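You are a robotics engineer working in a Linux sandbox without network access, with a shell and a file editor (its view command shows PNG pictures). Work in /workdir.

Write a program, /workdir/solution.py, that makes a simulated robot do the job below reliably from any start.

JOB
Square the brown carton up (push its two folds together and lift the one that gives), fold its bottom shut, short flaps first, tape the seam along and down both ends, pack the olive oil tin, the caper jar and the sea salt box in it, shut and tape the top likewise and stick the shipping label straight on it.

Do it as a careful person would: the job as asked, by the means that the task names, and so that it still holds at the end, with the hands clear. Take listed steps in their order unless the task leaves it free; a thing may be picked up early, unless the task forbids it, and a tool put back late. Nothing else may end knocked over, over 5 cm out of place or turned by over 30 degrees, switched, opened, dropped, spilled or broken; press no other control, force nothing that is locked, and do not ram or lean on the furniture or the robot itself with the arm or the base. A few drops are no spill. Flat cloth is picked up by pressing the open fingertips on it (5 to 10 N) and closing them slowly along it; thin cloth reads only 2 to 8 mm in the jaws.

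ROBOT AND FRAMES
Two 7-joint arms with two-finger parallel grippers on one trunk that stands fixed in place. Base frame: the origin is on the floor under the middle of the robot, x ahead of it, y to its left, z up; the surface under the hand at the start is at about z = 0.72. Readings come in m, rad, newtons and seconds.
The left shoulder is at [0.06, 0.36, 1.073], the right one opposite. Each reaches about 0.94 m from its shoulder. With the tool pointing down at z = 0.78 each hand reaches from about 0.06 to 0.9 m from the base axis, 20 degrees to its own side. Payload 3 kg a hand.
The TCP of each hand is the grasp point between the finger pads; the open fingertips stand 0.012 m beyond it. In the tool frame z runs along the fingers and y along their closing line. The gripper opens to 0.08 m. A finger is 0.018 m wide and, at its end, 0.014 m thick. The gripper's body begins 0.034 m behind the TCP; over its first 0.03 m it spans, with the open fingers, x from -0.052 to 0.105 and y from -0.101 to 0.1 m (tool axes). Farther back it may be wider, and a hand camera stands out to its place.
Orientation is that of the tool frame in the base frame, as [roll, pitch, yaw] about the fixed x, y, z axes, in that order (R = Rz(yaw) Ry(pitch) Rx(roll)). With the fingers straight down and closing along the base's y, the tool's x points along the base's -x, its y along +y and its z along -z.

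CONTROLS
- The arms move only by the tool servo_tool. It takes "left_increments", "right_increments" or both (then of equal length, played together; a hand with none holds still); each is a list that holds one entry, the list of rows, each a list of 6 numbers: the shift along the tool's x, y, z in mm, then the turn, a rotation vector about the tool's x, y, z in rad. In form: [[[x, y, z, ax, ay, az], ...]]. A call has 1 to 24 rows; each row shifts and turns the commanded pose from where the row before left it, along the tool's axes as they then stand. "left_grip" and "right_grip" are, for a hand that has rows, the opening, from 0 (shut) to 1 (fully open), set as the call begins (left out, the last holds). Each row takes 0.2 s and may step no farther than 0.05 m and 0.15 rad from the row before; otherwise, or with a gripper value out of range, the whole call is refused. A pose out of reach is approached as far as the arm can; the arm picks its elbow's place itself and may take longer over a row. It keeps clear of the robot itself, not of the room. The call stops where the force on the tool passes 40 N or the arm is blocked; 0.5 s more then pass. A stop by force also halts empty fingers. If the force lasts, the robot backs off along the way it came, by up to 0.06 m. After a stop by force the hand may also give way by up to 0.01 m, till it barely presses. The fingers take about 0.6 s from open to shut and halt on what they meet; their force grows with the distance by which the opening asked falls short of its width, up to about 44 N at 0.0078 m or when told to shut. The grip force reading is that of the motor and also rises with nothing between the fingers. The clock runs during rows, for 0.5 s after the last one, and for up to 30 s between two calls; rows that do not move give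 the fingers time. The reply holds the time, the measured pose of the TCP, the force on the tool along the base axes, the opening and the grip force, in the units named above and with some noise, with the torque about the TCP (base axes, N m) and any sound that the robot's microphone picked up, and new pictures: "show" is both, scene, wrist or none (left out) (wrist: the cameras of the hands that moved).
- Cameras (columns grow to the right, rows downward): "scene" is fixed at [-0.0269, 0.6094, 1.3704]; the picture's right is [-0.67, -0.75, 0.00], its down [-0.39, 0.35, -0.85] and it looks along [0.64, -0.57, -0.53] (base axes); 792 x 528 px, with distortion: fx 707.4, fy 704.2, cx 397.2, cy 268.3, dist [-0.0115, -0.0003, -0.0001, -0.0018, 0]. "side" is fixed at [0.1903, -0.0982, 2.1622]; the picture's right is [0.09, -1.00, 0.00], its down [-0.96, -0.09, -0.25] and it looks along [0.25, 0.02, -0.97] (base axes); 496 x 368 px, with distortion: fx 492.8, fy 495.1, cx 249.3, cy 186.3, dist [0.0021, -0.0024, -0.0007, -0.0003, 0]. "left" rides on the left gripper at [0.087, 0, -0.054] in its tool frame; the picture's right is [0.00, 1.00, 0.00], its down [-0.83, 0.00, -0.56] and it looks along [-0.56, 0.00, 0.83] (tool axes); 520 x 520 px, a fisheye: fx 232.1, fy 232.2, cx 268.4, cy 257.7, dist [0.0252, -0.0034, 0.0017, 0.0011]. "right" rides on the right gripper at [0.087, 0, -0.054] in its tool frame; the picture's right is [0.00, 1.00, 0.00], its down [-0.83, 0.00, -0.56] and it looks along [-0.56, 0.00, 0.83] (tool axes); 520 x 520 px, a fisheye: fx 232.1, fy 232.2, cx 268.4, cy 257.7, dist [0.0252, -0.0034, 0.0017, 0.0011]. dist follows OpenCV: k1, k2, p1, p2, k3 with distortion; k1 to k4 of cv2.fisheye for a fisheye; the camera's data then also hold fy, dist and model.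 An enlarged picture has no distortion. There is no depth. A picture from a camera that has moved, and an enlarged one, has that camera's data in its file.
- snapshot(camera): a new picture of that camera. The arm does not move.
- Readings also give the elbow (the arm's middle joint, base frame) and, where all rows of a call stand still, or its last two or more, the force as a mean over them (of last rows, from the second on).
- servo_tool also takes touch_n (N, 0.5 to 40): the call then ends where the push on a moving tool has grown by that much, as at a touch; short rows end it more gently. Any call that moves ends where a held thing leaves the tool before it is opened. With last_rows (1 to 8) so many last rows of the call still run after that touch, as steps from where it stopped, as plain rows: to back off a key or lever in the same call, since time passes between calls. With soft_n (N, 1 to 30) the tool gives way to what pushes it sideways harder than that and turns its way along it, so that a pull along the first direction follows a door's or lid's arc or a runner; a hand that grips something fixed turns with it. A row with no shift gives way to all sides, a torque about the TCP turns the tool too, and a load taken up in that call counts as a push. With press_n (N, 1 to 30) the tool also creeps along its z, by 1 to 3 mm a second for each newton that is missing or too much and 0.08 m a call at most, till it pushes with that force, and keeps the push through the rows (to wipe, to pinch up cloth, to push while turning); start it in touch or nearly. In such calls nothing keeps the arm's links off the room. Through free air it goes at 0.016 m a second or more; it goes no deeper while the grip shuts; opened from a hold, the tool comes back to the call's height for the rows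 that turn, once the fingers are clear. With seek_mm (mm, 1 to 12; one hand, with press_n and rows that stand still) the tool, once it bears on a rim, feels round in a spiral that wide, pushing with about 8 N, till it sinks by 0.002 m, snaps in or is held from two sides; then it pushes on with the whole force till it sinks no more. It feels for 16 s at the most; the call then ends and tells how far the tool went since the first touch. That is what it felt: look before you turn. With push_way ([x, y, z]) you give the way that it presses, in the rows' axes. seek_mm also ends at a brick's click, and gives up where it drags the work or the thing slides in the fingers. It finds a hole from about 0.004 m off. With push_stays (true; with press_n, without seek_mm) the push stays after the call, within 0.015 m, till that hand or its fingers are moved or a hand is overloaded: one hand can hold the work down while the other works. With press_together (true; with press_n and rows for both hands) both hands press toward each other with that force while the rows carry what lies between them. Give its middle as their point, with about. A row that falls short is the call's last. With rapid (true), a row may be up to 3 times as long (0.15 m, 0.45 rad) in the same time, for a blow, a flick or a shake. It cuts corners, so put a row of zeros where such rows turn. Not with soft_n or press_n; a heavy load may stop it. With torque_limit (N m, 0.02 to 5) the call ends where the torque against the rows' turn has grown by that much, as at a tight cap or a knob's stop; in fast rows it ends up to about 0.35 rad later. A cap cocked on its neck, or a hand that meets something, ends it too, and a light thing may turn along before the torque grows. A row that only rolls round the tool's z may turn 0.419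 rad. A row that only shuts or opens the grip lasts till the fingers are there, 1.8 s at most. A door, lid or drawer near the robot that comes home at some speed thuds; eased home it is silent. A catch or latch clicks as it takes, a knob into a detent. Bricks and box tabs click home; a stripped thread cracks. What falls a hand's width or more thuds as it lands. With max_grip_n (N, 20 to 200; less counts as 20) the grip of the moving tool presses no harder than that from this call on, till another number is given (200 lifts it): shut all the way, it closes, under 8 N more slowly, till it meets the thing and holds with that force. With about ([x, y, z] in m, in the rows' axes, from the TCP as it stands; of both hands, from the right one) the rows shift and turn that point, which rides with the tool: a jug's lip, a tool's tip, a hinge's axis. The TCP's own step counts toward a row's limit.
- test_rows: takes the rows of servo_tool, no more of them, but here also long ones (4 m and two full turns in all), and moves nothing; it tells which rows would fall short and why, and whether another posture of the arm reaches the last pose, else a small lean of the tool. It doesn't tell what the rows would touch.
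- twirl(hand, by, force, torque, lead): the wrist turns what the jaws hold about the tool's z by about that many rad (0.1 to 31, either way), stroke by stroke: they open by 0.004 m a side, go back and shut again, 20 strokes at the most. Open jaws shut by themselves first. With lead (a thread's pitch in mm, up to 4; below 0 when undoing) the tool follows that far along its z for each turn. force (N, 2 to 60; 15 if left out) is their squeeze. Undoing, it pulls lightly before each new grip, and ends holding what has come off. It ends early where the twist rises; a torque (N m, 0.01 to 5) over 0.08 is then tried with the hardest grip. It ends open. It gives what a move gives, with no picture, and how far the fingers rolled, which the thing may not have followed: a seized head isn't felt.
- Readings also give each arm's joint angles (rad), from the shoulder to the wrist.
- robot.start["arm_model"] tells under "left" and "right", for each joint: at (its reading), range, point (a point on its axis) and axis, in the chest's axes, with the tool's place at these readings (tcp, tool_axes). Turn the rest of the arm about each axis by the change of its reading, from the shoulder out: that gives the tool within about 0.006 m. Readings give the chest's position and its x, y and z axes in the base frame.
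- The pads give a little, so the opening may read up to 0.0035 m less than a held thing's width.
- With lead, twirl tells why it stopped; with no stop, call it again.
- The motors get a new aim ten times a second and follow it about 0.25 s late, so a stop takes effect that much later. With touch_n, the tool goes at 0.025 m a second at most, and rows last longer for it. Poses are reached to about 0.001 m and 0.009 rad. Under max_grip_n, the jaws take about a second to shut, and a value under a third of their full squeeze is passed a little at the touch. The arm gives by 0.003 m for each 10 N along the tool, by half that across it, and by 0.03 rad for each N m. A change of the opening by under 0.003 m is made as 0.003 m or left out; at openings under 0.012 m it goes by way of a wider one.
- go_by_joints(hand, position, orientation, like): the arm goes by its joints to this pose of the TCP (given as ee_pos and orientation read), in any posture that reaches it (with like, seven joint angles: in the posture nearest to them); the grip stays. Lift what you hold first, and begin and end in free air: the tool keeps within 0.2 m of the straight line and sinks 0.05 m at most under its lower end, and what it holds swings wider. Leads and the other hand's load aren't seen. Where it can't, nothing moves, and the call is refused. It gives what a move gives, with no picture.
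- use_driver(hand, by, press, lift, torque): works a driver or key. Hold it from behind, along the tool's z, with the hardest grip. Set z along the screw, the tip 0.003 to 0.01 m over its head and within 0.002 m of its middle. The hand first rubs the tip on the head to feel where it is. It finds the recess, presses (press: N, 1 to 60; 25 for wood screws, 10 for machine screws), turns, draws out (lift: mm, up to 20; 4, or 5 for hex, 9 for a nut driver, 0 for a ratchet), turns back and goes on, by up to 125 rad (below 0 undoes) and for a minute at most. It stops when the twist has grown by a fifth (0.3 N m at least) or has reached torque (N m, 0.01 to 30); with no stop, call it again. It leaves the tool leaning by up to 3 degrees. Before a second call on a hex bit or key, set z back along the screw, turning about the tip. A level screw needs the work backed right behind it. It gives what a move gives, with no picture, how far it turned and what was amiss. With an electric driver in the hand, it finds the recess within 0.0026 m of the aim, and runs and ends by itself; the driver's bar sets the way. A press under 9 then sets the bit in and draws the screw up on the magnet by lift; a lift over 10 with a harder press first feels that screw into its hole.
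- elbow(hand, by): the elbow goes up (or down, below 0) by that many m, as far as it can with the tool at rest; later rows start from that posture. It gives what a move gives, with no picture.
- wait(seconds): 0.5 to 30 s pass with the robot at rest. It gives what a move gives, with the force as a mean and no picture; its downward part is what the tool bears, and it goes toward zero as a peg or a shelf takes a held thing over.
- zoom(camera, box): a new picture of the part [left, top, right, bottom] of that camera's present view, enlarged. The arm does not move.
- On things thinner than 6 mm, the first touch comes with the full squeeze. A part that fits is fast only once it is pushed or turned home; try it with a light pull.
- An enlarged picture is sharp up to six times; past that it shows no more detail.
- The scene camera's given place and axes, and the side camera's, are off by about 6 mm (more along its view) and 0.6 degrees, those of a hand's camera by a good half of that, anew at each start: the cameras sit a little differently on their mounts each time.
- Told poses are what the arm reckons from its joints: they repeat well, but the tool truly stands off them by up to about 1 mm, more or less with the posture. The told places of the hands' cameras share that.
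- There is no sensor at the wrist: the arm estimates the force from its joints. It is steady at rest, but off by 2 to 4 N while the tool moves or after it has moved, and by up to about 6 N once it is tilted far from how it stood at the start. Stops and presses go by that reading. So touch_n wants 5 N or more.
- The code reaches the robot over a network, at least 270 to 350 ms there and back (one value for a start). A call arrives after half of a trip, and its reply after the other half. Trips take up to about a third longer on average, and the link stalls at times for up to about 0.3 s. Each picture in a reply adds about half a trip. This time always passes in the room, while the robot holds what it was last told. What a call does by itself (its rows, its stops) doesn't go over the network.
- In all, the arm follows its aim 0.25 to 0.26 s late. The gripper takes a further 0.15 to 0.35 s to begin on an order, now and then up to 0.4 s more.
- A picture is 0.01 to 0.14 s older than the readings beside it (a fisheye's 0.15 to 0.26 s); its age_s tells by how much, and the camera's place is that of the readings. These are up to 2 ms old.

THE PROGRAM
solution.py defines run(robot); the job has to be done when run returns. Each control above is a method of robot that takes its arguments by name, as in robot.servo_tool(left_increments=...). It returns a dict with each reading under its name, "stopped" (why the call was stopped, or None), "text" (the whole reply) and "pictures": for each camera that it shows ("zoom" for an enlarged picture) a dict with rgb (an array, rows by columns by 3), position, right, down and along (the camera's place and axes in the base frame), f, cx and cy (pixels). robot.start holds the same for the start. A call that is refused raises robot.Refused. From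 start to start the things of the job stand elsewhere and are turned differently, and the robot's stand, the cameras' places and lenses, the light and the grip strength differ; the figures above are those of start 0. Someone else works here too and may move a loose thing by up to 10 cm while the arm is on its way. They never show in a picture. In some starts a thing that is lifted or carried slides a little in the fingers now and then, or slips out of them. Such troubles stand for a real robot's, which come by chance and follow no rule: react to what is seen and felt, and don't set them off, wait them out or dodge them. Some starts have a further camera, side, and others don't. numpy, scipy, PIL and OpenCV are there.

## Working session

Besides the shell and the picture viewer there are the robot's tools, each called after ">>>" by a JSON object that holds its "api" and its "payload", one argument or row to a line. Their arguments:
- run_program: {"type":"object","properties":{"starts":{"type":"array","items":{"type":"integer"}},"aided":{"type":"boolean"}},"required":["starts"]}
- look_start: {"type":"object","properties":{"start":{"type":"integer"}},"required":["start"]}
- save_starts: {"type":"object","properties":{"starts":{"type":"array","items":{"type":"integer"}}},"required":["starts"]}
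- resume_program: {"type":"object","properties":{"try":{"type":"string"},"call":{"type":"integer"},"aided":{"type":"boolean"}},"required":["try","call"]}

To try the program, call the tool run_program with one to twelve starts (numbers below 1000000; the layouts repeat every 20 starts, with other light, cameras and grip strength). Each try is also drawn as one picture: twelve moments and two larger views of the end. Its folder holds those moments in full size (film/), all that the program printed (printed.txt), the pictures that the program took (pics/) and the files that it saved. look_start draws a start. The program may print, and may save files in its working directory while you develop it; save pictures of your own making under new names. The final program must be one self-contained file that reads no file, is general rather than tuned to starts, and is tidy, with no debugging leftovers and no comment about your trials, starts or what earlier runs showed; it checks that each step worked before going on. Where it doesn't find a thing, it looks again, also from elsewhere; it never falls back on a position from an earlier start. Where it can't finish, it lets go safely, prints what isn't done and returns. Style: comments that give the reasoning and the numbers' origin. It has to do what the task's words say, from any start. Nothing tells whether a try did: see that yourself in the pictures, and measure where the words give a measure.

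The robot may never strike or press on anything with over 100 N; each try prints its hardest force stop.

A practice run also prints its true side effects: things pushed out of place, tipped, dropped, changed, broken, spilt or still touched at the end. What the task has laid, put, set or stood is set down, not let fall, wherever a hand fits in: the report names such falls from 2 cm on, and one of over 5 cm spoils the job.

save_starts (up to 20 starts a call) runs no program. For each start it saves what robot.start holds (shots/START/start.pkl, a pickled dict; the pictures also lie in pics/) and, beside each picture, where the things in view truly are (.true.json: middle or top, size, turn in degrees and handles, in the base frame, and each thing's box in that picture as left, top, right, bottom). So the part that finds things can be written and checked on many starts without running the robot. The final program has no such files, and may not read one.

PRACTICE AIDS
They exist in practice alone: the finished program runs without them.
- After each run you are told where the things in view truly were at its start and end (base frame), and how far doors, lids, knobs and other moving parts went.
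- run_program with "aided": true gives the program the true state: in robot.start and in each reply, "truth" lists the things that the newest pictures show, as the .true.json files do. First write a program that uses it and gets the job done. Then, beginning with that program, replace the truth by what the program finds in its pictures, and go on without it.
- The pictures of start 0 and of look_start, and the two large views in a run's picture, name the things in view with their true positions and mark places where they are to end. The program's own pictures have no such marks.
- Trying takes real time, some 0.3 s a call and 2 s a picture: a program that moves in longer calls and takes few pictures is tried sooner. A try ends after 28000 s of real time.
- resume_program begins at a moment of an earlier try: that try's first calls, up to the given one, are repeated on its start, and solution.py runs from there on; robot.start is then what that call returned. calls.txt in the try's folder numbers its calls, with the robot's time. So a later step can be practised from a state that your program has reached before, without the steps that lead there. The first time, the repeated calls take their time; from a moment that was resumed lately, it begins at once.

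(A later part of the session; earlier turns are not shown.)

```bash
cd /workdir/dev; sed -n 401,800p src/f_job.py
```

```text
        point = flat.at(*(2 * lean + vec(0.021 - HEIGHT / 2 - FLAP, 0.017, 1.5 * BOARD)))
        self.tip_over(middle, point, goal.shifted(0, 0, -90).level(RIM_UPENDED - HEIGHT / 2))
        self.expect('upended', goal, [90 - self.shape[0], 0, 0, 0, 0])
        self.see_carton()

    def nudge(self, goal):
        """Turn the carton on the spot and push it across its seam, between the fingers of both hands."""
        arms, box = self.arms, self.box
        turned = Place(*box.origin[:2], goal.yaw, box.origin[2])
        goal = turned.shifted(0, turned.local(goal.origin)[1])
        arms.ready(raised(nudging(box, 1, 0.04), 0.12), *(nudging(place, 1, 0) for place in (box, turned, goal)))
        self.hover(OPEN, left=raised(nudging(box, 1, 0.04), 0.12), right=raised(nudging(box, -1, 0.04), 0.12))
        arms.both(lambda s, gap: nudging(box, s, gap), [0.02], step=0.02)
        arms.both(lambda s, gap: nudging(box, s, gap), [0.001], step=CREEP)
        arms.both(lambda s, place: nudging(place, s, 0), between(box, turned, 12) + [goal], step=0.01, rest=1)
        arms.both(lambda s, gap: nudging(goal, s, gap), [0.02], step=0.01)
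        self.box = goal
        self.see_carton()

    def return_to(self, goal):
        """The gun can be worked only within 20 mm and 8 degrees of the planned place."""
        if self.box.apart(goal) > 0.02 or abs(self.box.yaw - goal.yaw) > 8:
            if abs(goal.local(self.box.origin)[0]) > 0.012:
                self.nudge(self.cleared(plan_return, self.clouds, self.box, goal))
            self.nudge(goal)

    def lay_on_end(self):
        arms = self.arms
        if self.posture != 'upended':
            return
        self.nudge(self.cleared(plan_clamping, self.clouds, self.box))
        goal = self.cleared(plan_on_end, self.clouds, self.box)
        box = self.box
        middle = box.level(RIM_UPENDED - HEIGHT / 2)
        way = quarter_turn(middle, goal.level(TABLE + END))
        clamp = clamping(box, 1, 0)
        arms.ready(raised(clamping(box, 1, 0.04), 0.12), clamp, *carried(clamp, middle.origin, way))
        arms.go(left=raised(clamping(box, 1, 0.04), 0.12), right=raised(clamping(box, -1, 0.04), 0.12), grip=0.05)
        arms.both(lambda s, gap: clamping(box, s, gap), [0.02], step=0.025)
        # 5 mm into each wall make 8 N, which hold the empty carton.
        arms.both(lambda s, gap: clamping(box, s, gap), [-0.005], step=0.003, rest=2)
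        self.put_back = lambda: self.set_down(*HANDS)
        arms.move(**{hand: carried(arms.aim[hand], middle.origin, way) for hand in HANDS}, step=0.014, turn=0.09)
        arms.move(**{hand: raised(arms.aim[hand], -0.012) for hand in HANDS}, step=0.003, rest=1)
        self.put_back = None
        arms.move(**{hand: [moved(arms.aim[hand], goal.y * SIDE[hand] * 0.025),
                            moved(arms.aim[hand], goal.y * SIDE[hand] * 0.06 + Z * 0.15)] for hand in HANDS}, step=0.025)
        self.expect('on end', goal, [0, 0, 0, 0])
        self.see_carton()

    def stand_up(self):
        if self.posture != 'on end':
            return
        self.packing_place = goal = self.cleared(plan_top, self.clouds)
        for name, place in list(self.room.goods.items()):
            if crowding(self.room, name, place, goal) > 8:
                self.set_aside(name, sweep(self.clouds.top, goal)())
        point = self.box.at(0.016 - HEIGHT / 2 + SHORT_DROP - FLAP, 0, HALF_L + BOARD / 2)
        self.tip_over(self.box, point, goal.shifted(0, 0, 3).level(TABLE + BOARD + HEIGHT / 2))
        self.expect('upright', goal, [0, 0, 0, 0, 0])
        self.see_carton()

    # ------------------------------------------------------------ flaps

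    def fold_bottom_short(self):
        arms, box = self.arms, self.box

        def hands(s, at):
            return short_push(box, s, *at)
        arms.ready(raised(hands(1, (0, 0.04)), 0.12), *(hands(1, (bend, 0)) for bend in (0, 90, 150, 50)))
        self.hover(OPEN, left=raised(hands(1, (0, 0.04)), 0.12), right=raised(hands(-1, (0, 0.04)), 0.12))
        arms.both(hands, [(0, 0.03)], step=0.03)
        arms.both(hands, [(0, 0)], step=0.005)
        # A crease keeps 55 % of its bend, so they go to 150 degrees to rest nearly level.
        arms.both(hands, [(bend, 0) for bend in (*range(3, 31, 3), *range(35, 151, 5))], rest=2)
        arms.both(hands, [(bend, 0.002) for bend in range(145, 49, -8)])
        self.expect('upended', box, [0, 82, 0, 82, 0])
        self.see_carton()
        if min(self.shape[1], self.shape[3]) < 45 or abs(self.shape[0]) > 10:
            raise Trouble('the short flaps did not fold')

    def shift_to_station(self):
        arms = self.arms
        self.station = goal = self.cleared(plan_bottom, self.clouds).level(RIM_UPENDED)
        pinch = upright_pinch(self.box, 1)
        arms.park(RIGHT)
        self.hover(0.04, left=raised(pinch, 0.1))
        arms.move(left=pinch, step=SLOW)
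        self.pinch_flap()
        arms.move(left=raised(upright_pinch(goal, 1), 0.001), step=0.015, turn=0.08, rest=1)
        self.put_back = None
        arms.grip(LEFT, 0.04)
        self.box = goal
        self.see_carton()
        if self.box.apart(goal) > 0.015 or abs(self.box.yaw - goal.yaw) > 5:
            raise Trouble('the carton did not come along')

    def splay(self):
        """Bend the long flaps outward, out of the way of the hand that packs."""
        arms, box = self.arms, self.box

        def hands(s, at):
            return splaying(box, s, *at)
        self.hover(0.06, left=raised(hands(1, (0, 0)), 0.1), right=raised(hands(-1, (0, 0)), 0.1))
        arms.both(lambda s, z: raised(hands(s, (0, 0.018)), z), [0.04], step=0.02)
        arms.both(hands, [(0, 0.018), *((bend, 0) for bend in (*range(0, -31, -3), *range(-35, -141, -5)))], step=0.005, rest=2)
        arms.both(hands, [(bend, 0.003) for bend in range(-140, -59, 8)], step=0.02)
        self.expect('upright', box, [0, 0, -77, 0, -77])
        self.see_carton()
        if max(self.shape[2], self.shape[4]) > -60:
            raise Trouble('the long flaps did not stay out')

    def unsplay(self):
        arms, box = self.arms, self.box
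        start = min(self.shape[2], self.shape[4])

        def hands(s, at):
            return unsplaying(box, s, *at)
        arms.ready(raised(hands(1, (start, 0.015)), 0.15), *(hands(1, (bend, 0)) for bend in (start, 24, -24)))
        self.hover(0.06, left=raised(hands(1, (start, 0.015)), 0.15), right=raised(hands(-1, (start, 0.015)), 0.15))
        arms.both(lambda s, z: raised(hands(s, (start, 0.015)), z), [0.04])
        arms.both(hands, [(start, 0.015)], step=0.008)
        # They spring back by 25 degrees.
        arms.both(hands, [(bend, 0) for bend in (*np.arange(start, 23, 4), 24)], step=0.005, rest=2)
        arms.both(hands, [(bend, 0) for bend in range(24, -25, -8)])
        self.expect('upright', box, [0, 0, -2, 0, -2])
        self.see_carton()
        if min(self.shape[2], self.shape[4]) < -25:
            raise Trouble('the long flaps did not come up')

    def fold_top_short(self):
        arms, box = self.arms, self.box
        # The near flap can go deep, over the jar; the far one meets the salt box soon after 100 degrees.
        for hand, other, s, deepest in ((LEFT, RIGHT, -1, 112), (RIGHT, LEFT, 1, 101)):
            arms.park(other)
            arms.go(**{hand: short_press(box, s, 0, 0.08)}, grip=0)
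            arms.move(**{hand: short_press(box, s, 0, 0.015)}, step=0.02)
            arms.move(**{hand: short_press(box, s, 0)}, step=0.003)
            arms.move(**{hand: [short_press(box, s, bend) for bend in (*range(2, 41, 2), *range(43, deepest + 1, 3))]}, rest=2)
            arms.move(**{hand: [*(short_press(box, s, bend, 0.003) for bend in range(deepest, 45, -8)), short_press(box, s, 45, 0.1)]})
        self.expect('upright', box, [0, 52, -2, 58, -2])
        self.see_carton()
        if min(self.shape[1], self.shape[3]) < 35:
            raise Trouble('the short flaps did not fold')

    def fold_long(self):
        """Shut the long flaps over the short ones; ends with the left hand holding both down."""
        arms, box = self.arms, self.box
        bends = (0, *range(2, 39, 2))
        arms.go(right=moved(long_press(box, -1, 0, 0.1), -box.y * 0.14), grip=0.06)
        # The long flaps jam on short ones that are not level, so the left hand holds those down at first.
        held = bool(max(self.shape[2], self.shape[4]) < 25)
        self.hover(OPEN, left=hold_short(box, 0.12, 0.01, 18))
        if held:
            arms.move(left=hold_short(box, 0.055, 0.01, 18), step=0.02)
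            arms.move(left=[hold_short(box, 0.006, 0.008, 18), hold_short(box, 0.004, -0.005, 18), hold_short(box, 0, -0.005, 5),
                            hold_short(box, -0.006)], step=0.005, turn=0.05)
        arms.move(right=[moved(long_press(box, -1, 0, 0.02), -box.y * 0.05), long_press(box, -1, 0, 0.015)])
        arms.move(right=[long_press(box, -1, bend) for bend in bends], step=0.003)
        arms.move(left=[hold_short(box, 0.07)] * held + [moved(hold_short(box, 0.12), box.y * 0.04)], step=0.02)
        arms.move(left=long_press(box, 1, 0, 0.012), grip=0.06)
        arms.move(left=[long_press(box, 1, bend) for bend in bends], step=0.003)
        arms.both(lambda s, bend: long_press(box, s, bend), range(41, 93, 3), rest=2)
        hold = hold_long(box, -0.008)

        def letting_go(s):
            return [*(long_press(box, s, bend, 0.004) for bend in range(85, 34, -8)), moved(long_press(box, s, 35, 0.03), box.y * s * 0.03)]
        if self.posture == 'upended':
            # The empty carton stays put only if the hold comes down evenly on both flaps.
            arms.move(left=letting_go(1), right=letting_go(-1))
            arms.go(left=hold_long(box, 0.14), right=moved(arms.aim[RIGHT], Z * 0.1 - box.y * 0.1), grip=OPEN)
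            arms.move(left=hold_long(box, 0.06), step=0.02)
            arms.move(left=hold, step=0.005, rest=2)
        else:
            # The top's short flaps would push the long ones open again, so the right hand keeps its flap down meanwhile.
            arms.move(right=moved(long_press(box, -1, 92), box.axes @ vec(0.045, -0.012, 0)), step=0.008)
            arms.move(left=letting_go(1))
            arms.go(left=backed(hold, 0.12), grip=OPEN)
            arms.move(left=backed(hold, 0.03), step=0.01)
            arms.move(left=hold, step=CREEP, rest=2)
            arms.move(right=[backed(arms.aim[RIGHT], 0.05), raised(backed(arms.aim[RIGHT], 0.08), 0.12)], step=0.02)
        # Shut flaps push back with 10 to 20 N; one that is stuck on the other's edge stands 20 mm higher.
        if arms.force(LEFT)[2] > 25:
            raise Trouble('the long flaps jam')
        self.expect(self.posture, box, SHUT)
        self.see_carton([RIGHT])

    # ------------------------------------------------------------ tape and label

    def take_gun(self):
        """The left hand holds the flaps meanwhile, so this step looks after its own second tries."""
        arms, room = self.arms, self.room
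        for _ in range(TRIES):
            room.gun, view = self.seek('tape gun', lambda views: find_gun(views, room.on_table), RIGHT, room.gun.at(0.08, 0), True)
            arms.go(right=self.over_gun(0.2), grip=0.04)
            # Someone may move it while the hand is on its way, so the last look is from 15 mm over its roll.
            for height in (0.11, 0.055):
                arms.move(right=self.over_gun(height), step=0.02, rest=2)
                place = refit(gun_model, room.gun, 'red', view, self.view(RIGHT))
                if not place:
                    break
                room.gun = place
            if not place or arms.move(right=self.over_gun(0.008), step=CREEP, touch_n=8)['stopped']:
                continue
            arms.move(right=self.over_gun(0), step=CREEP)
            self.put_back = self.put_gun
            arms.grip(RIGHT, 0)
            for heights, step in (((0.04,), 0.008), ((0.1, 0.2, 0.3), 0.025)):
                if self.has_gun():
                    arms.move(right=[self.over_gun(height, True) for height in heights], step=step)
            if self.has_gun():
                return
            self.put_back = None
            arms.grip(RIGHT, 0.04)
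        raise Trouble('the tape gun does not stay between the fingers')

    def over_gun(self, height, full=False):
        """The hand over the gun's grip. Where that folds the elbow too far, a full hand is farther out and an empty one leans less."""
        gun = self.room.gun
        grip = holding((gun.origin, gun.axes), GUN_GRASP)
        pose = raised(grip, height)
        while stretch(RIGHT, pose) < min(0.26, stretch(RIGHT, grip)):
            pose = moved(pose, gun.x * 0.003) if full else (pose[0], rot(gun.y, 1) @ pose[1])
        return pose

    def has_gun(self):
        """Its handle is 22 mm thick; a gun that is twisted in the jaws forces them apart."""
        return 0.018 < self.arms.opening(RIGHT) < 0.0255

    def put_gun(self):
        arms = self.arms
        arms.rise(RIGHT)
        if arms.opening(RIGHT) > 0.018:
            arms.go(right=self.over_gun(0.36, True), step=0.03, turn=0.1)
            arms.move(right=[self.over_gun(height, True) for height in (0.2, 0.12)], step=0.03)
            arms.move(right=self.over_gun(0.06, True), step=SLOW)
            arms.move(right=self.over_gun(0.001, True), step=0.005, touch_n=10)
        self.put_back = None
        arms.grip(RIGHT, 0.04)
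        if arms.aim[RIGHT][0][2] < GUN_Z + 0.06:
            arms.move(right=[self.over_gun(height) for height in (0.06, 0.11, 0.2)], step=0.03)
        arms.rise(RIGHT)

    def roll_tape(self):
        """One strip: up the far end, along the seam and down the near end.

        The tape sticks under about 4 N. A push on an end wall twists the long gun and forces
        the jaws apart, by 5 degrees in the weakest grip, so such a grip aims deeper.
        """
        arms, box, r = self.arms, self.box, ROLLER_R
        give = np.interp(arms.reading['right_finger_force'], [21, 36], [0.007, 0])

        def gun(x, z, lean):
            return holding(gun_at(box, x, z, lean), GUN_GRASP)
        arms.go(right=[moved(gun(0.06, 0.11, -10), -box.y * 0.1), gun(END + 0.01, 0.07, -12), gun(END + r + 0.012, 0.02, -18)],
                step=0.03, turn=0.1)
        if not self.has_gun():
            raise Trouble('the tape gun slipped')
        arms.move(right=gun(END + r + 0.012, -0.04, -25), step=0.02)
        arms.move(right=gun(END + r - 0.009, -0.04, -25), step=0.003, rest=2)
        arms.heard = ''
        # The roller clears the step at the ends of the flaps: pushed ahead of the hand, it would jam there.
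        arms.move(right=[gun(END + r - 0.009 - give, -0.004, -25), gun(END + r - 0.006 - give, 0.006, -24),
                         gun(END + 0.004 - give / 3, r + 0.005, -20), gun(END - 0.012, r + 0.005, -12),
                         gun(END - 0.018, r - 0.004, -10), gun(0.05, r - 0.004, -5)], step=0.005, rest=2)
        if 'rip' not in arms.heard:
            raise Trouble('the tape did not come off the roll')
        # The first 55 mm of tape hold the flaps, so the left hand can make way.
        arms.move(left=hold_long(box, 0.04), step=0.01)
        arms.go(left=making_way(box))
        arms.move(left=hold_side(box, -0.008), step=0.003, rest=2)
        arms.move(right=[gun(-0.04, r - 0.004, 15), gun(0.01 - END, r - 0.004, 30)], step=0.008)
        # On the near end the gun leans far over, which keeps its blade off the tape and halves the twist.
        wall = -END - r
        arms.move(right=[gun(wall + r / 2, r - 0.005, 40), gun(wall - 0.004, 0.002, 54), gun(wall - 0.005, -0.006, 72),
                         gun(wall + 0.004 + give / 3, -0.008, 72), gun(wall + 0.004 + give * 0.7, -0.05, 72)],
                  step=0.0035, turn=0.08, rest=2)
        # Leaning back brings the blade onto the tape; failing that, it tears as the gun leaves.
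        arms.heard = ''
        for lean in (48, 43, 39, 36):
            arms.move(right=gun(wall + 0.0055 + give * 1.3, -0.05, lean), step=0.006, turn=0.05, rest=2)
            if 'snap' in arms.heard:
                break
        arms.move(right=gun(-END - 0.03, -0.05, lean), step=CREEP)
        arms.move(right=[gun(-END - 0.04, 0.05, 30), moved(gun(-END, 0.08, 0), -box.y * 0.2)], step=0.03, turn=0.1)
        arms.move(left=hold_side(box, 0.05), step=0.02)

    def shut_and_tape(self):
        arms = self.arms
        self.return_to(self.station if self.posture == 'upended' else self.packing_place)
        box = self.box
        holds = hold_long(box, 0.1), hold_long(box, 0), *making_way(box)
        if min(self.shape[2], self.shape[4]) < 80:
            arms.ready(*(hold_short(box, z, 0.01, 18) for z in (0.12, 0)), *(hold_short(box, z) for z in (0, 0.12)),
                       *(long_press(box, 1, bend) for bend in (0, 38, 92, 38)), *holds)
            self.fold_long()
        else:
            arms.park(RIGHT)
            arms.ready(*holds)
            arms.go(left=holds[0], grip=OPEN)
            arms.move(left=hold_long(box, 0.02), step=0.02)
            arms.move(left=hold_long(box, -0.008), step=CREEP, rest=2)
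        self.take_gun()
        self.roll_tape()
        arms.park(LEFT)
        self.put_gun()
        for hand in HANDS:
            arms.ease(hand, vantage(self.box.at(SIDE[hand] * 0.09, 0), self.box.yaw + 135 - 90 * SIDE[hand], 0.11, 0.16, 20))
        views = self.see_carton(views=[self.view(hand) for hand in HANDS])
        seam, *legs = tape_cover(self.box, views)
        if seam < 0.85 or min(legs) < 0.03:
            raise Trouble(f'the tape covers {seam:.0%} of the seam and runs {min(legs) * 1000:.0f} mm down one end')

    def label_on_top(self):
        views, z = self.see_carton(), RIM_UPRIGHT + BOARD
        guess = label_spot(self.box).shifted(-LABEL_L / 2, 0).numbers
        found = best_fit([(label_model(z), guess)], views, 'white', (0.02, 0.02, 5), 0.5)
        return Place(*found[0]) if found else find_label(views, lambda x, y: Place(x, y, 0).apart(self.box) < END, z)

    def take_label(self):
        arms, room = self.arms, self.room
        goal = self.cleared(plan_labelling, self.clouds, self.box)
        if goal is not self.box:
            self.nudge(goal)
        arms.park(RIGHT)
        room.label, _ = self.seek('label', lambda views: find_label(views, room.on_table), LEFT, room.label.origin)
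        fetch, pull = label_way(room.label)
        arms.ready(raised(fetch[0], 0.15), *fetch, *pull, *sum(laying_way(self.box), []))
        arms.go(left=[raised(fetch[0], 0.15), fetch[0]], grip=0.04)
        arms.move(left=fetch[1], step=0.01)
        arms.move(left=fetch[2:], step=0.005, rest=1)
        arms.grip(LEFT, 0)
        arms.move(left=pull, step=0.005)

    def lay_label(self):
        arms = self.arms
        down_way, off_way = laying_way(self.box)
        arms.go(left=down_way[0], step=0.02, turn=0.07, rest=3)
        arms.move(left=down_way[1:], step=CREEP, turn=0.04, rest=2)
        arms.grip(LEFT, 0.012)
        arms.move(left=off_way[0], step=0.003, rest=2)
        arms.move(left=off_way[1:], step=0.01)

    def stick_label(self):
        arms = self.arms
        # On a second try the label may be between the fingers or on the carton already.
        if arms.opening(LEFT) > 0.003 and not self.label_on_top():
            self.take_label()
        if arms.opening(LEFT) < 0.003:
            arms.park(RIGHT)
            self.lay_label()
        arms.ready(*label_presses(self.box))
        for pressing in label_presses(self.box):
            arms.go(left=raised(pressing, 0.04), grip=0.03, step=0.03)
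            arms.move(left=raised(pressing, 0.02), step=0.01)
            arms.move(left=pressing, step=CREEP, rest=2)
            arms.move(left=raised(pressing, 0.04), step=0.01)
        label = self.label_on_top()
        if not label:
            raise Trouble('the label is not on the carton')
        askew = abs(wrap(label.yaw - self.box.yaw, period=180))
        if askew > 4:
            print(f'The label sits {askew:.0f} degrees askew; it cannot be peeled off again.')

    def steps(self):
        return [('finding the things', self.survey),
                ('squaring the carton', self.square),
                ('turning its bottom up', self.upend),
                ('folding the short bottom flaps', self.fold_bottom_short),
                ('moving it to where it is taped', self.shift_to_station),
                ('shutting and taping the bottom', self.shut_and_tape),
                ('laying it on its end', self.lay_on_end),
                ('standing it on its bottom', self.stand_up),
                ('opening the top', self.splay),
                *((f'packing the {name}', lambda name=name: self.pack(name)) for name in GOODS),
                ('raising the long top flaps', self.unsplay),
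                ('folding the short top flaps', self.fold_top_short),
                ('shutting and taping the top', self.shut_and_tape),
                ('sticking the label on', self.stick_label)]


def run(robot):
    job = Job(robot)
    steps = job.steps()
    for k, (name, step) in enumerate(steps):
        try:
            job.do(name, step)
        except Trouble as trouble:
            print(f'{trouble}. Not done: ' + ', '.join(name for name, _ in steps[k:]))
            return
    print('The carton is packed, taped and labelled.')
```

```bash
cd /workdir/dev; cat src/b_arms.py; cat d4.py; cat d5.py; cat B; cat G; cat Q; cat M
```

```text
# ---------------------------------------------------------------- the arms

EASY_YAW = {LEFT: -80, RIGHT: 60}           # the middle of each wrist's range over the table
CLEAR = 1.1                                 # a TCP this high clears everything on the table
FAST, SLOW, CREEP = 0.045, 0.014, 0.004     # m a row; a hard thing met at SLOW takes some 60 N


def lean_of(turn):
    """The shortest turn that takes fingers pointing down to where these point."""
    axis = np.cross(-Z, turn[:, 2])
    sine = np.linalg.norm(axis)
    return axis * (math.atan2(sine, -turn[2, 2]) / sine if sine > 1e-9 else 0)


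def yaw_of(hand, turn):
    level = Rotation.from_rotvec(-lean_of(turn)).as_matrix() @ turn @ down(0).T
    return wrap(math.degrees(math.atan2(level[1, 0], level[0, 0])), EASY_YAW[hand])


def route(hand, start, end, step=math.inf):
    """Poses from start to end that turn the wrist the way round that its joint allows."""
    yaws, leans = [yaw_of(hand, pose[1]) for pose in (start, end)], [lean_of(pose[1]) for pose in (start, end)]
    turning = abs(yaws[1] - yaws[0]) + math.degrees(np.linalg.norm(leans[1] - leans[0]))
    count = int(max(turning / 7.5, math.dist(start[0], end[0]) / step)) + 1
    return [(start[0] + (end[0] - start[0]) * k,
             Rotation.from_rotvec(leans[0] + (leans[1] - leans[0]) * k).as_matrix()
             @ down(yaws[0] + (yaws[1] - yaws[0]) * k)) for k in np.linspace(0, 1, count + 1)[1:]]


def easy_posture(hand, pose):
    """About the joint angles that reach the pose with the elbow up.

    The arms pick their own postures and drift toward their limits, so they return to this between steps.
    """
    x, y, _ = pose[0] - pose[1][:, 2] * 0.207 - SHOULDER[hand]
    bearing = math.atan2(y, x)
    return [-SIDE[hand] * bearing, 0, 0, 2, 0, 1.1, SIDE[hand] * (math.radians(yaw_of(hand, pose[1])) - bearing)]


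# With the gun the right elbow is swung outward, or the forearm would meet the carton and the other arm.
# This is what that adds to the easy posture, by the arm's model.
WIDE = vec(-1.9, 0.8, 1.9, 0.5, -1, -0.3, 0.7)


def stretch(hand, pose):
    """From the shoulder to the wrist, which lies 0.207 m behind the TCP and 0.088 m to the side; 0.719 m at most."""
    flange = pose[0] - pose[1][:, 2] * 0.207 - SHOULDER[hand]
    along = flange @ pose[1][:, 2]
    return math.hypot(along, math.sqrt(max(flange @ flange - along ** 2, 0)) - 0.088)


def within_reach(hand, pose):
    """The last joint turns 164 degrees either way from a hand yawed by 45 degrees."""
    x, y, _ = pose[0] - pose[1][:, 2] * 0.207 - SHOULDER[hand]
    return stretch(hand, pose) < 0.7 and abs(yaw_of(hand, pose[1]) - math.degrees(math.atan2(y, x)) + 45 * SIDE[hand]) < 155


def elbow_room(hand, point):
    """How much nearer to the shoulder an upright hand could be and still rise: the elbow folds no more at 0.3 m."""
    return float(np.linalg.norm((point - SHOULDER[hand])[:2])) - 0.3


def way_up(hand, pose):
    """Straight up to the clear height, but in or out where the arm's reach ends."""
    limit, way = max(stretch(hand, pose), 0.7), []
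    inward = unit((SHOULDER[hand] - pose[0]) * (1, 1, 0)) * 0.003
    for z in np.linspace(pose[0][2], CLEAR, int((CLEAR - pose[0][2]) / FAST) + 2)[1:]:
        pose = raised(pose, z - pose[0][2])
        while stretch(hand, pose) > limit:
            pose = moved(pose, inward)
        while stretch(hand, pose) < 0.225:
            pose = moved(pose, -inward)
        way.append(pose)
    return way


class Chain:
    """An arm's joints, to foresee its postures: by its readings it follows a tool's way with the least joint motion."""

    def __init__(self, model, chest):
        self.at, self.range, self.axes = np.array(model['at']), np.array(model['range']), unit(model['axis'])
        self.points, self.tool = np.array(model['point']) + chest, (np.array(model['tcp']) + chest, np.array(model['tool_axes']).T)

    def step(self, postures, pose):
        """For each row of joint angles: the least change toward the pose, how far off that is, and the joints' least leverage.

        A radian of the tool's turn counts as 0.3 m.
        """
        turn, shift, points, axes = np.eye(3), np.zeros((len(postures), 3)), [], []
        for point, axis, angles in zip(self.points, self.axes, (postures - self.at).T):
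            points.append(turn @ point + shift)
            turn = turn @ Rotation.from_rotvec(np.outer(angles, axis)).as_matrix()
            axes.append(turn @ axis)
            shift = points[-1] - turn @ point
        position, axes = turn @ self.tool[0] + shift, np.stack(axes, 1)
        off = np.hstack([pose[0] - position, 0.3 * Rotation.from_matrix(pose[1] @ (turn @ self.tool[1]).swapaxes(1, 2)).as_rotvec()])
        effects = np.concatenate([np.cross(axes, position[:, None] - np.stack(points, 1)), 0.3 * axes], 2)
        square = effects.swapaxes(1, 2) @ effects + 1e-4 * np.eye(6)
        change = effects @ np.linalg.solve(square, off[..., None])
        return change[..., 0], np.linalg.norm(off, axis=1), np.sqrt(np.linalg.eigvalsh(square)[:, 0])

    def follow(self, postures, poses):
        """The postures at the first pose, and how near each then comes to a joint's end or to a dead point."""
        first, room = None, np.inf
        for pose in poses:
            for _ in range(30 if first is None else 8):
                change, off, leverage = self.step(postures, pose)
                if off.max() < 0.001:
                    break
                postures = postures + change * 0.1 / np.abs(change).max(1, keepdims=True).clip(0.1)
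            spare = np.hstack([postures - self.range[:, 0], self.range[:, 1] - postures, leverage[:, None] / 0.25]).min(1)
            first, room = postures if first is None else first, np.minimum(room, np.where(off < 0.01, spare, -1))
        return first, room


# Changes of posture that about keep the hand in place: the elbow swings round the line from the shoulder to the wrist.
SWERVES = np.array([(shoulder, lean, -shoulder, 0, wrist, 0, -wrist) for shoulder, lean, wrist
                    in itertools.product(sorted(np.linspace(-1.6, 1.6, 17), key=abs), (0, 0.5, -0.5), (0, 1, -1))])


class Arms:
    """Moves the hands through poses of the base frame and keeps the last readings."""

    def __init__(self, robot):
        self.robot, self.reading, self.heard, self.wide = robot, {}, '', False
        self.call('wait', seconds=0.5)
        self.aim = {hand: self.pose(hand) for hand in HANDS}
        self.left_chain = Chain(robot.start['arm_model'][LEFT], np.array(self.reading['chest position']))

    def call(self, control, **arguments):
        try:
            reply = getattr(self.robot, control)(**arguments)
        except self.robot.Refused as refusal:
            raise Trouble(f'{control} was refused: {refusal}') from None
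        self.reading.update(reply)
        self.heard += ''.join(line for line in reply['text'].splitlines() if line.startswith('heard'))
        return reply

    def pose(self, hand):
        return (np.array(self.reading[hand + '_ee_pos']),
                Rotation.from_euler('xyz', self.reading[hand + '_orientation']).as_matrix())

    def opening(self, hand):
        return self.reading[hand + '_opening']

    def force(self, hand):
        return np.array(self.reading[hand + '_contact_force'])

    def rows(self, hand, poses):
        return [[[*map(float, a[1].T @ (b[0] - a[0]) * 1000), *map(float, Rotation.from_matrix(a[1].T @ b[1]).as_rotvec())]
                 for a, b in zip([self.aim[hand], *poses], poses)]]

    def can(self, hand, poses):
        """Whether the arm would get through these poses, 24 at most."""
        return 'fall short' not in self.call('test_rows', **{hand + '_increments': self.rows(hand, poses)})['text']

    def move(self, step=FAST, turn=0.14, grip=None, rest=0, **options):
        """Take left and/or right through a pose or a list of poses, in straight lines and in step.

        step and turn limit a row, grip is the opening of the moving hands and rest adds still rows.
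        """
        ways = {hand: options.pop(hand) for hand in HANDS if hand in options}
        ways = {hand: [self.aim[hand], *(way if isinstance(way, list) else [way])] for hand, way in ways.items()}
        legs = max(len(way) for way in ways.values())
        paths = {hand: [] for hand in ways}
        for leg in range(1, legs):
            spans = {}
            for hand, way in ways.items():
                start, end = way[min(leg - 1, len(way) - 1)], way[min(leg, len(way) - 1)]
                spans[hand] = start, end[0] - start[0], Rotation.from_matrix(start[1].T @ end[1]).as_rotvec()
            count = max(1, *(math.ceil(max(np.linalg.norm(shift) / step, np.linalg.norm(twist) / turn) - 1e-6)
                             for _, shift, twist in spans.values()))
            for hand, (start, shift, twist) in spans.items():
                paths[hand] += [(start[0] + shift * k, start[1] @ Rotation.from_rotvec(twist * k).as_matrix())
                                for k in np.arange(1, count + 1) / count]
        paths = {hand: path + path[-1:] * rest for hand, path in paths.items()}
        total = max(len(path) for path in paths.values())
        for first in range(0, total, 24):
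            arguments = dict(options)
            for hand, path in paths.items():
                arguments[hand + '_increments'] = self.rows(hand, path[first:first + 24])
                if grip is not None:
                    arguments[hand + '_grip'] = min(1.0, grip / OPEN)
            reply = self.call('servo_tool', **arguments)
            short = 'out of reach' in reply['text']
            for hand, path in paths.items():
                # After a stop or a row that fell short the robot goes on from where it is.
                self.aim[hand] = self.pose(hand) if reply['stopped'] or short else path[first:first + 24][-1]
            if short or (reply['stopped'] and 'touch_n' not in options):
                raise Trouble(reply['stopped'] or 'a pose was out of reach')
            if reply['stopped']:
                break
        return reply

    def go(self, **options):
        """Like move, for long ways through free air."""
        for hand in HANDS:
            if hand in options:
                poses = options[hand] if isinstance(options[hand], list) else [options[hand]]
                options[hand] = [p for a, b in zip([self.aim[hand], *poses], poses) for p in route(hand, a, b)]
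        return self.move(**options)

    def both(self, poses, values, **options):
        """Move the left hand through poses(1, value) and the right through poses(-1, value)."""
        return self.move(**{hand: [poses(SIDE[hand], value) for value in values] for hand in HANDS}, **options)

    def grip(self, hand, opening, **options):
        """Four still rows cover the fingers' delay and their travel."""
        self.move(grip=opening, rest=3, **{hand: self.aim[hand]}, **options)
        return self.opening(hand)

    def rise(self, *hands):
        low = {hand: way_up(hand, self.aim[hand]) for hand in hands if self.aim[hand][0][2] < CLEAR - 0.02}
        if low:
            self.move(**low)

    def by_joints(self, hand, pose, like):
        try:
            self.call('go_by_joints', hand=hand, position=[*map(float, pose[0])], like=[*map(float, like)],
                      orientation=[*map(float, Rotation.from_matrix(pose[1]).as_euler('xyz'))])
            self.aim[hand] = self.pose(hand)
        except Trouble:
            self.go(**{hand: pose})

    def escape(self, hand):
        """Rise; an arm that is held by its joints' ends does so with its hand turning upright."""
        try:
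            self.rise(hand)
        except Trouble:
            upright = way_up(hand, (self.aim[hand][0], down(yaw_of(hand, self.aim[hand][1]))))[-1]
            self.by_joints(hand, upright, self.reading[hand + '_joint angles'])

    def ease(self, hand, pose, wide=False):
        """Go to a high pose in an easy posture. The right elbow swings out or back far from the other arm."""
        self.rise(hand)
        if hand == RIGHT and wide != self.wide:
            aside, self.wide = (vec(0.56, -0.6, CLEAR), down(0)), wide
            self.by_joints(hand, aside, easy_posture(hand, aside))
        self.by_joints(hand, pose, easy_posture(hand, pose) + WIDE * wide)

    def ready(self, *poses):
        """The left arm works across the robot and leaning back, where it can run into its joints' ends.

        So before it goes through these poses and up again, it takes the nearest posture from which it stays 0.2 rad off them.
        """
        self.rise(LEFT)
        way, present = [self.aim[LEFT]], np.array(self.reading['left_joint angles'])
        for pose in (*poses, *way_up(LEFT, poses[-1])):
            way += route(LEFT, way[-1], pose, 0.03)
        starts, room = self.left_chain.follow(present + SWERVES, way)
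        # Small differences grow where two axes line up, so a posture is only as good as the worst within 0.25 rad of it.
        apart = np.linalg.norm(starts - starts[:, None], axis=2)
        best = np.argmax(np.where(apart < 0.25, room, 0.2).clip(-0.3, 0.2).min(1) - 0.04 * apart[0])
        if best:
            self.by_joints(LEFT, self.aim[LEFT], starts[best])

    def park(self, hand):
        """Out of the other arm's way."""
        self.ease(hand, (vec(0.45, 0.25, CLEAR), down(-60)) if hand == LEFT else (vec(0.45, -0.65, CLEAR), down(20)))

from dry import *
for i in range(20):
    r=ROOMS[i]; room=Room(*r['edges']); room.gun=Place(*r['gun'],GUN_Z); room.label=Place(*r['label'],LABEL_Z); room.leaflet=r['leaflet']
    room.goods={n:Place(*p) for n,p in r['goods'].items()}
    box=plan_top(room,CL).choice.level(RIM_UPRIGHT); room.goods={}
    t=time.time(); p=plan_labelling(room,CL,box)
    poses = [*sum(laying_way(box), []), *(raised(pose, 0.04) for pose in label_presses(box))]
    print(i,fp(box),'label',fp(room.label),'front %.0f'%(room.front*1000),'stretch %.3f sh %.3f'%(max(stretch(LEFT,q) for q in poses),min(math.dist(backed(q, 0.207)[0][:2], SHOULDER[RIGHT][:2]) for q in poses)),'->',p.choice and fp(p.choice),'%.1f'%p.cost,p.choice and '%.3f'%labelling_room(p.choice),'%.1fs'%(time.time()-t))
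from dry import *
import re
np.set_printoptions(precision=3,suppress=True,linewidth=200)
r=ROLLER_R; wall=-END-r
spots=[(0.01-END,r-.004,30),(wall+r/2,r-.005,40),(wall-.004,.002,54),(wall-.005,-.006,72),(wall+.004,-.008,72),(wall+.004,-.05,72),(wall+.005,-.05,36)]
def path(box):
    S=np.array(spots); return [holding(gun_at(box,*(a+(b-a)*k)),GUN_GRASP) for a,b in zip(S,S[1:]) for k in np.linspace(0,1,5)]
def clear(box,q0):
    q=nr(RIGHT,path(box)[0],q0); out=[]
    for p in path(box):
        for _ in range(4): q,e=step(ARM[RIGHT],*p,q)
        A=p[1]@GUN_GRASP[1].T; o=p[0]-A@GUN_GRASP[0]; end=o+A@vec(-.065,0,0)
        _,_,P,W=ARM[RIGHT].fk(q); b=SHOULDER[RIGHT]+W[1]*0.07*np.sign(W[1][0])
        out.append((math.dist(end,b),math.dist(end[:2],SHOULDER[RIGHT][:2]),math.dist(end,SHOULDER[RIGHT])))
    return np.min(out,0)
if __name__=='__main__':
  rows=[]
  for d in sorted(glob.glob('/workdir/runs/07[79]*')):
    box=None; L=open(d+'/log.txt').read().split('\n')
    for k,l in enumerate(L):
        m=re.search(r'see \((\d+),(-?\d+),([-\d.]+)\)',l)
        if m: box=[float(x) for x in m.groups()]
        if l.startswith('['): st=int(l[1:].split(']')[0])
        if 'gun lifted' in l and st==5:
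            b=Place(box[0]/1000,box[1]/1000,box[2],RIM_UPENDED); ev=any('upper arm' in x for x in L[k:k+3])
            v=b.origin-SHOULDER[RIGHT]
            rows.append((clear(b,vec(-2.14,1.03,1.83,2.63,.21,1.5,.66)),d[14:],box,'dist %.3f bear %.1f'%(np.hypot(*v[:2]),math.degrees(math.atan2(v[1],v[0]))),ev))
  for x in sorted(rows,key=lambda x:x[0][0]): print(*x)
#!/usr/bin/env python3
"""B [run_dir_prefix stage] [last=N] [extra.py]: build the debug solution.py (optionally resuming at a stage)"""
import sys,glob,pickle,base64,zlib,os
src=''.join(open(f).read() for f in sorted(glob.glob('/workdir/dev/src/[a-fz]_*.py')))
a=[x for x in sys.argv[1:] if not x.startswith('last=') and not x.endswith('.py')]
for x in sys.argv[1:]:
    if x.startswith('last='): src+=f'\nLAST={x[5:]}\n'
    if x.endswith('.py'): src+='\n'+open('/workdir/dev/'+x).read()
if a:
    d=glob.glob(f'/workdir/runs/{a[0]}*')[0]; raw=open(f'{d}/state{a[1]}.pkl','rb').read()
    src+=f'\nRESUME={base64.b64encode(zlib.compress(raw))!r}\n'; print('resume',os.path.basename(d),'call',pickle.loads(raw)['n'])
compile(src,'s','exec'); open('/workdir/solution.py','w').write(src)
#!/usr/bin/env python3
"""G run [starts..] [-s stage] : condensed logs (only troubles and unusual lines)"""
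import sys,glob,re
a=sys.argv[1:]; run=a[0]; ks=a[1:]
for d in sorted(glob.glob(f'/workdir/runs/{int(run):03d}_*'),key=lambda d:int(d.split('start')[1])):
    if ks and d.split('start')[1] not in ks: continue
    print('==',d[14:]); stage=''; seen=set()
    for l in open(d+'/log.txt'):
        l=l.rstrip()
        if l.startswith('['): stage=l.split(']')[0]+'] '+l.split()[-2]; continue
        if re.match(r'\s+(#\d+ see|hover|find_|plan_|cal |refit)',l):
            m=re.search(r'hover.* a([\d.]+)',l)
            if not (m and float(m.group(1))<0.45) and 'None' not in l: continue
        if re.search(r'heard: (rip|snap|,| )*$',l) or 'test_' in l: continue
        key=re.sub(r'[-\d.#]+','',l)
        if key in seen and 'tape (' not in l and 'moved' not in l: continue
        seen.add(key)
        if stage: print(stage); stage=''
        print(l[:200])
#!/usr/bin/env python3
"""Q run start from to [L|R]: readings"""
import sys,re
r,s,a,b=sys.argv[1:5]; h=sys.argv[5] if len(sys.argv)>5 else 'L'
for l in open(f'/workdir/runs/{int(r):03d}_start{s}/q.txt'):
    n=int(l.split()[0])
    if int(a)<=n<=int(b):
        head,rest=l.split(' L(',1); L,R=rest.split(' R(')
        print(head,'('+(L if h=='L' else R).strip())
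#!/usr/bin/env python3
"""M cols width names... : montage of pictures of the last run -> /tmp/a.jpg"""
import sys,glob,cv2,numpy as np,os,re
ds=sorted(glob.glob('/workdir/runs/*'),key=lambda d:int(os.path.basename(d).split('_')[0]))
d=ds[-1]; a=sys.argv[1:]
if a[0].startswith('@'): r,_,k=a[0][1:].partition('_'); d=[x for x in ds if int(os.path.basename(x).split('_')[0])==int(r) and (not k or x.endswith('start'+k))][0]; a=a[1:]
n,w=int(a[0]),int(a[1]); fs=[]
for p in a[2:]: fs+=sorted(glob.glob(os.path.join(d,p+'.png')))
ims=[]
for f in fs:
    i=cv2.imread(f); i=cv2.resize(i,(w,int(w*i.shape[0]/i.shape[1])),interpolation=cv2.INTER_AREA)
    cv2.putText(i,os.path.basename(f)[:-4],(4,16),0,0.5,(0,255,255),1,cv2.LINE_AA); ims.append(i)
rows=[]
for k in range(0,len(ims),n):
    r=ims[k:k+n]; h=max(i.shape[0] for i in r)
    r=np.hstack([np.pad(i,((0,h-i.shape[0]),(0,0),(0,0))) for i in r]); rows.append(np.pad(r,((0,0),(0,n*w-r.shape[1]),(0,0))))
cv2.imwrite('/tmp/a.jpg',np.vstack(rows),[1,90])
```

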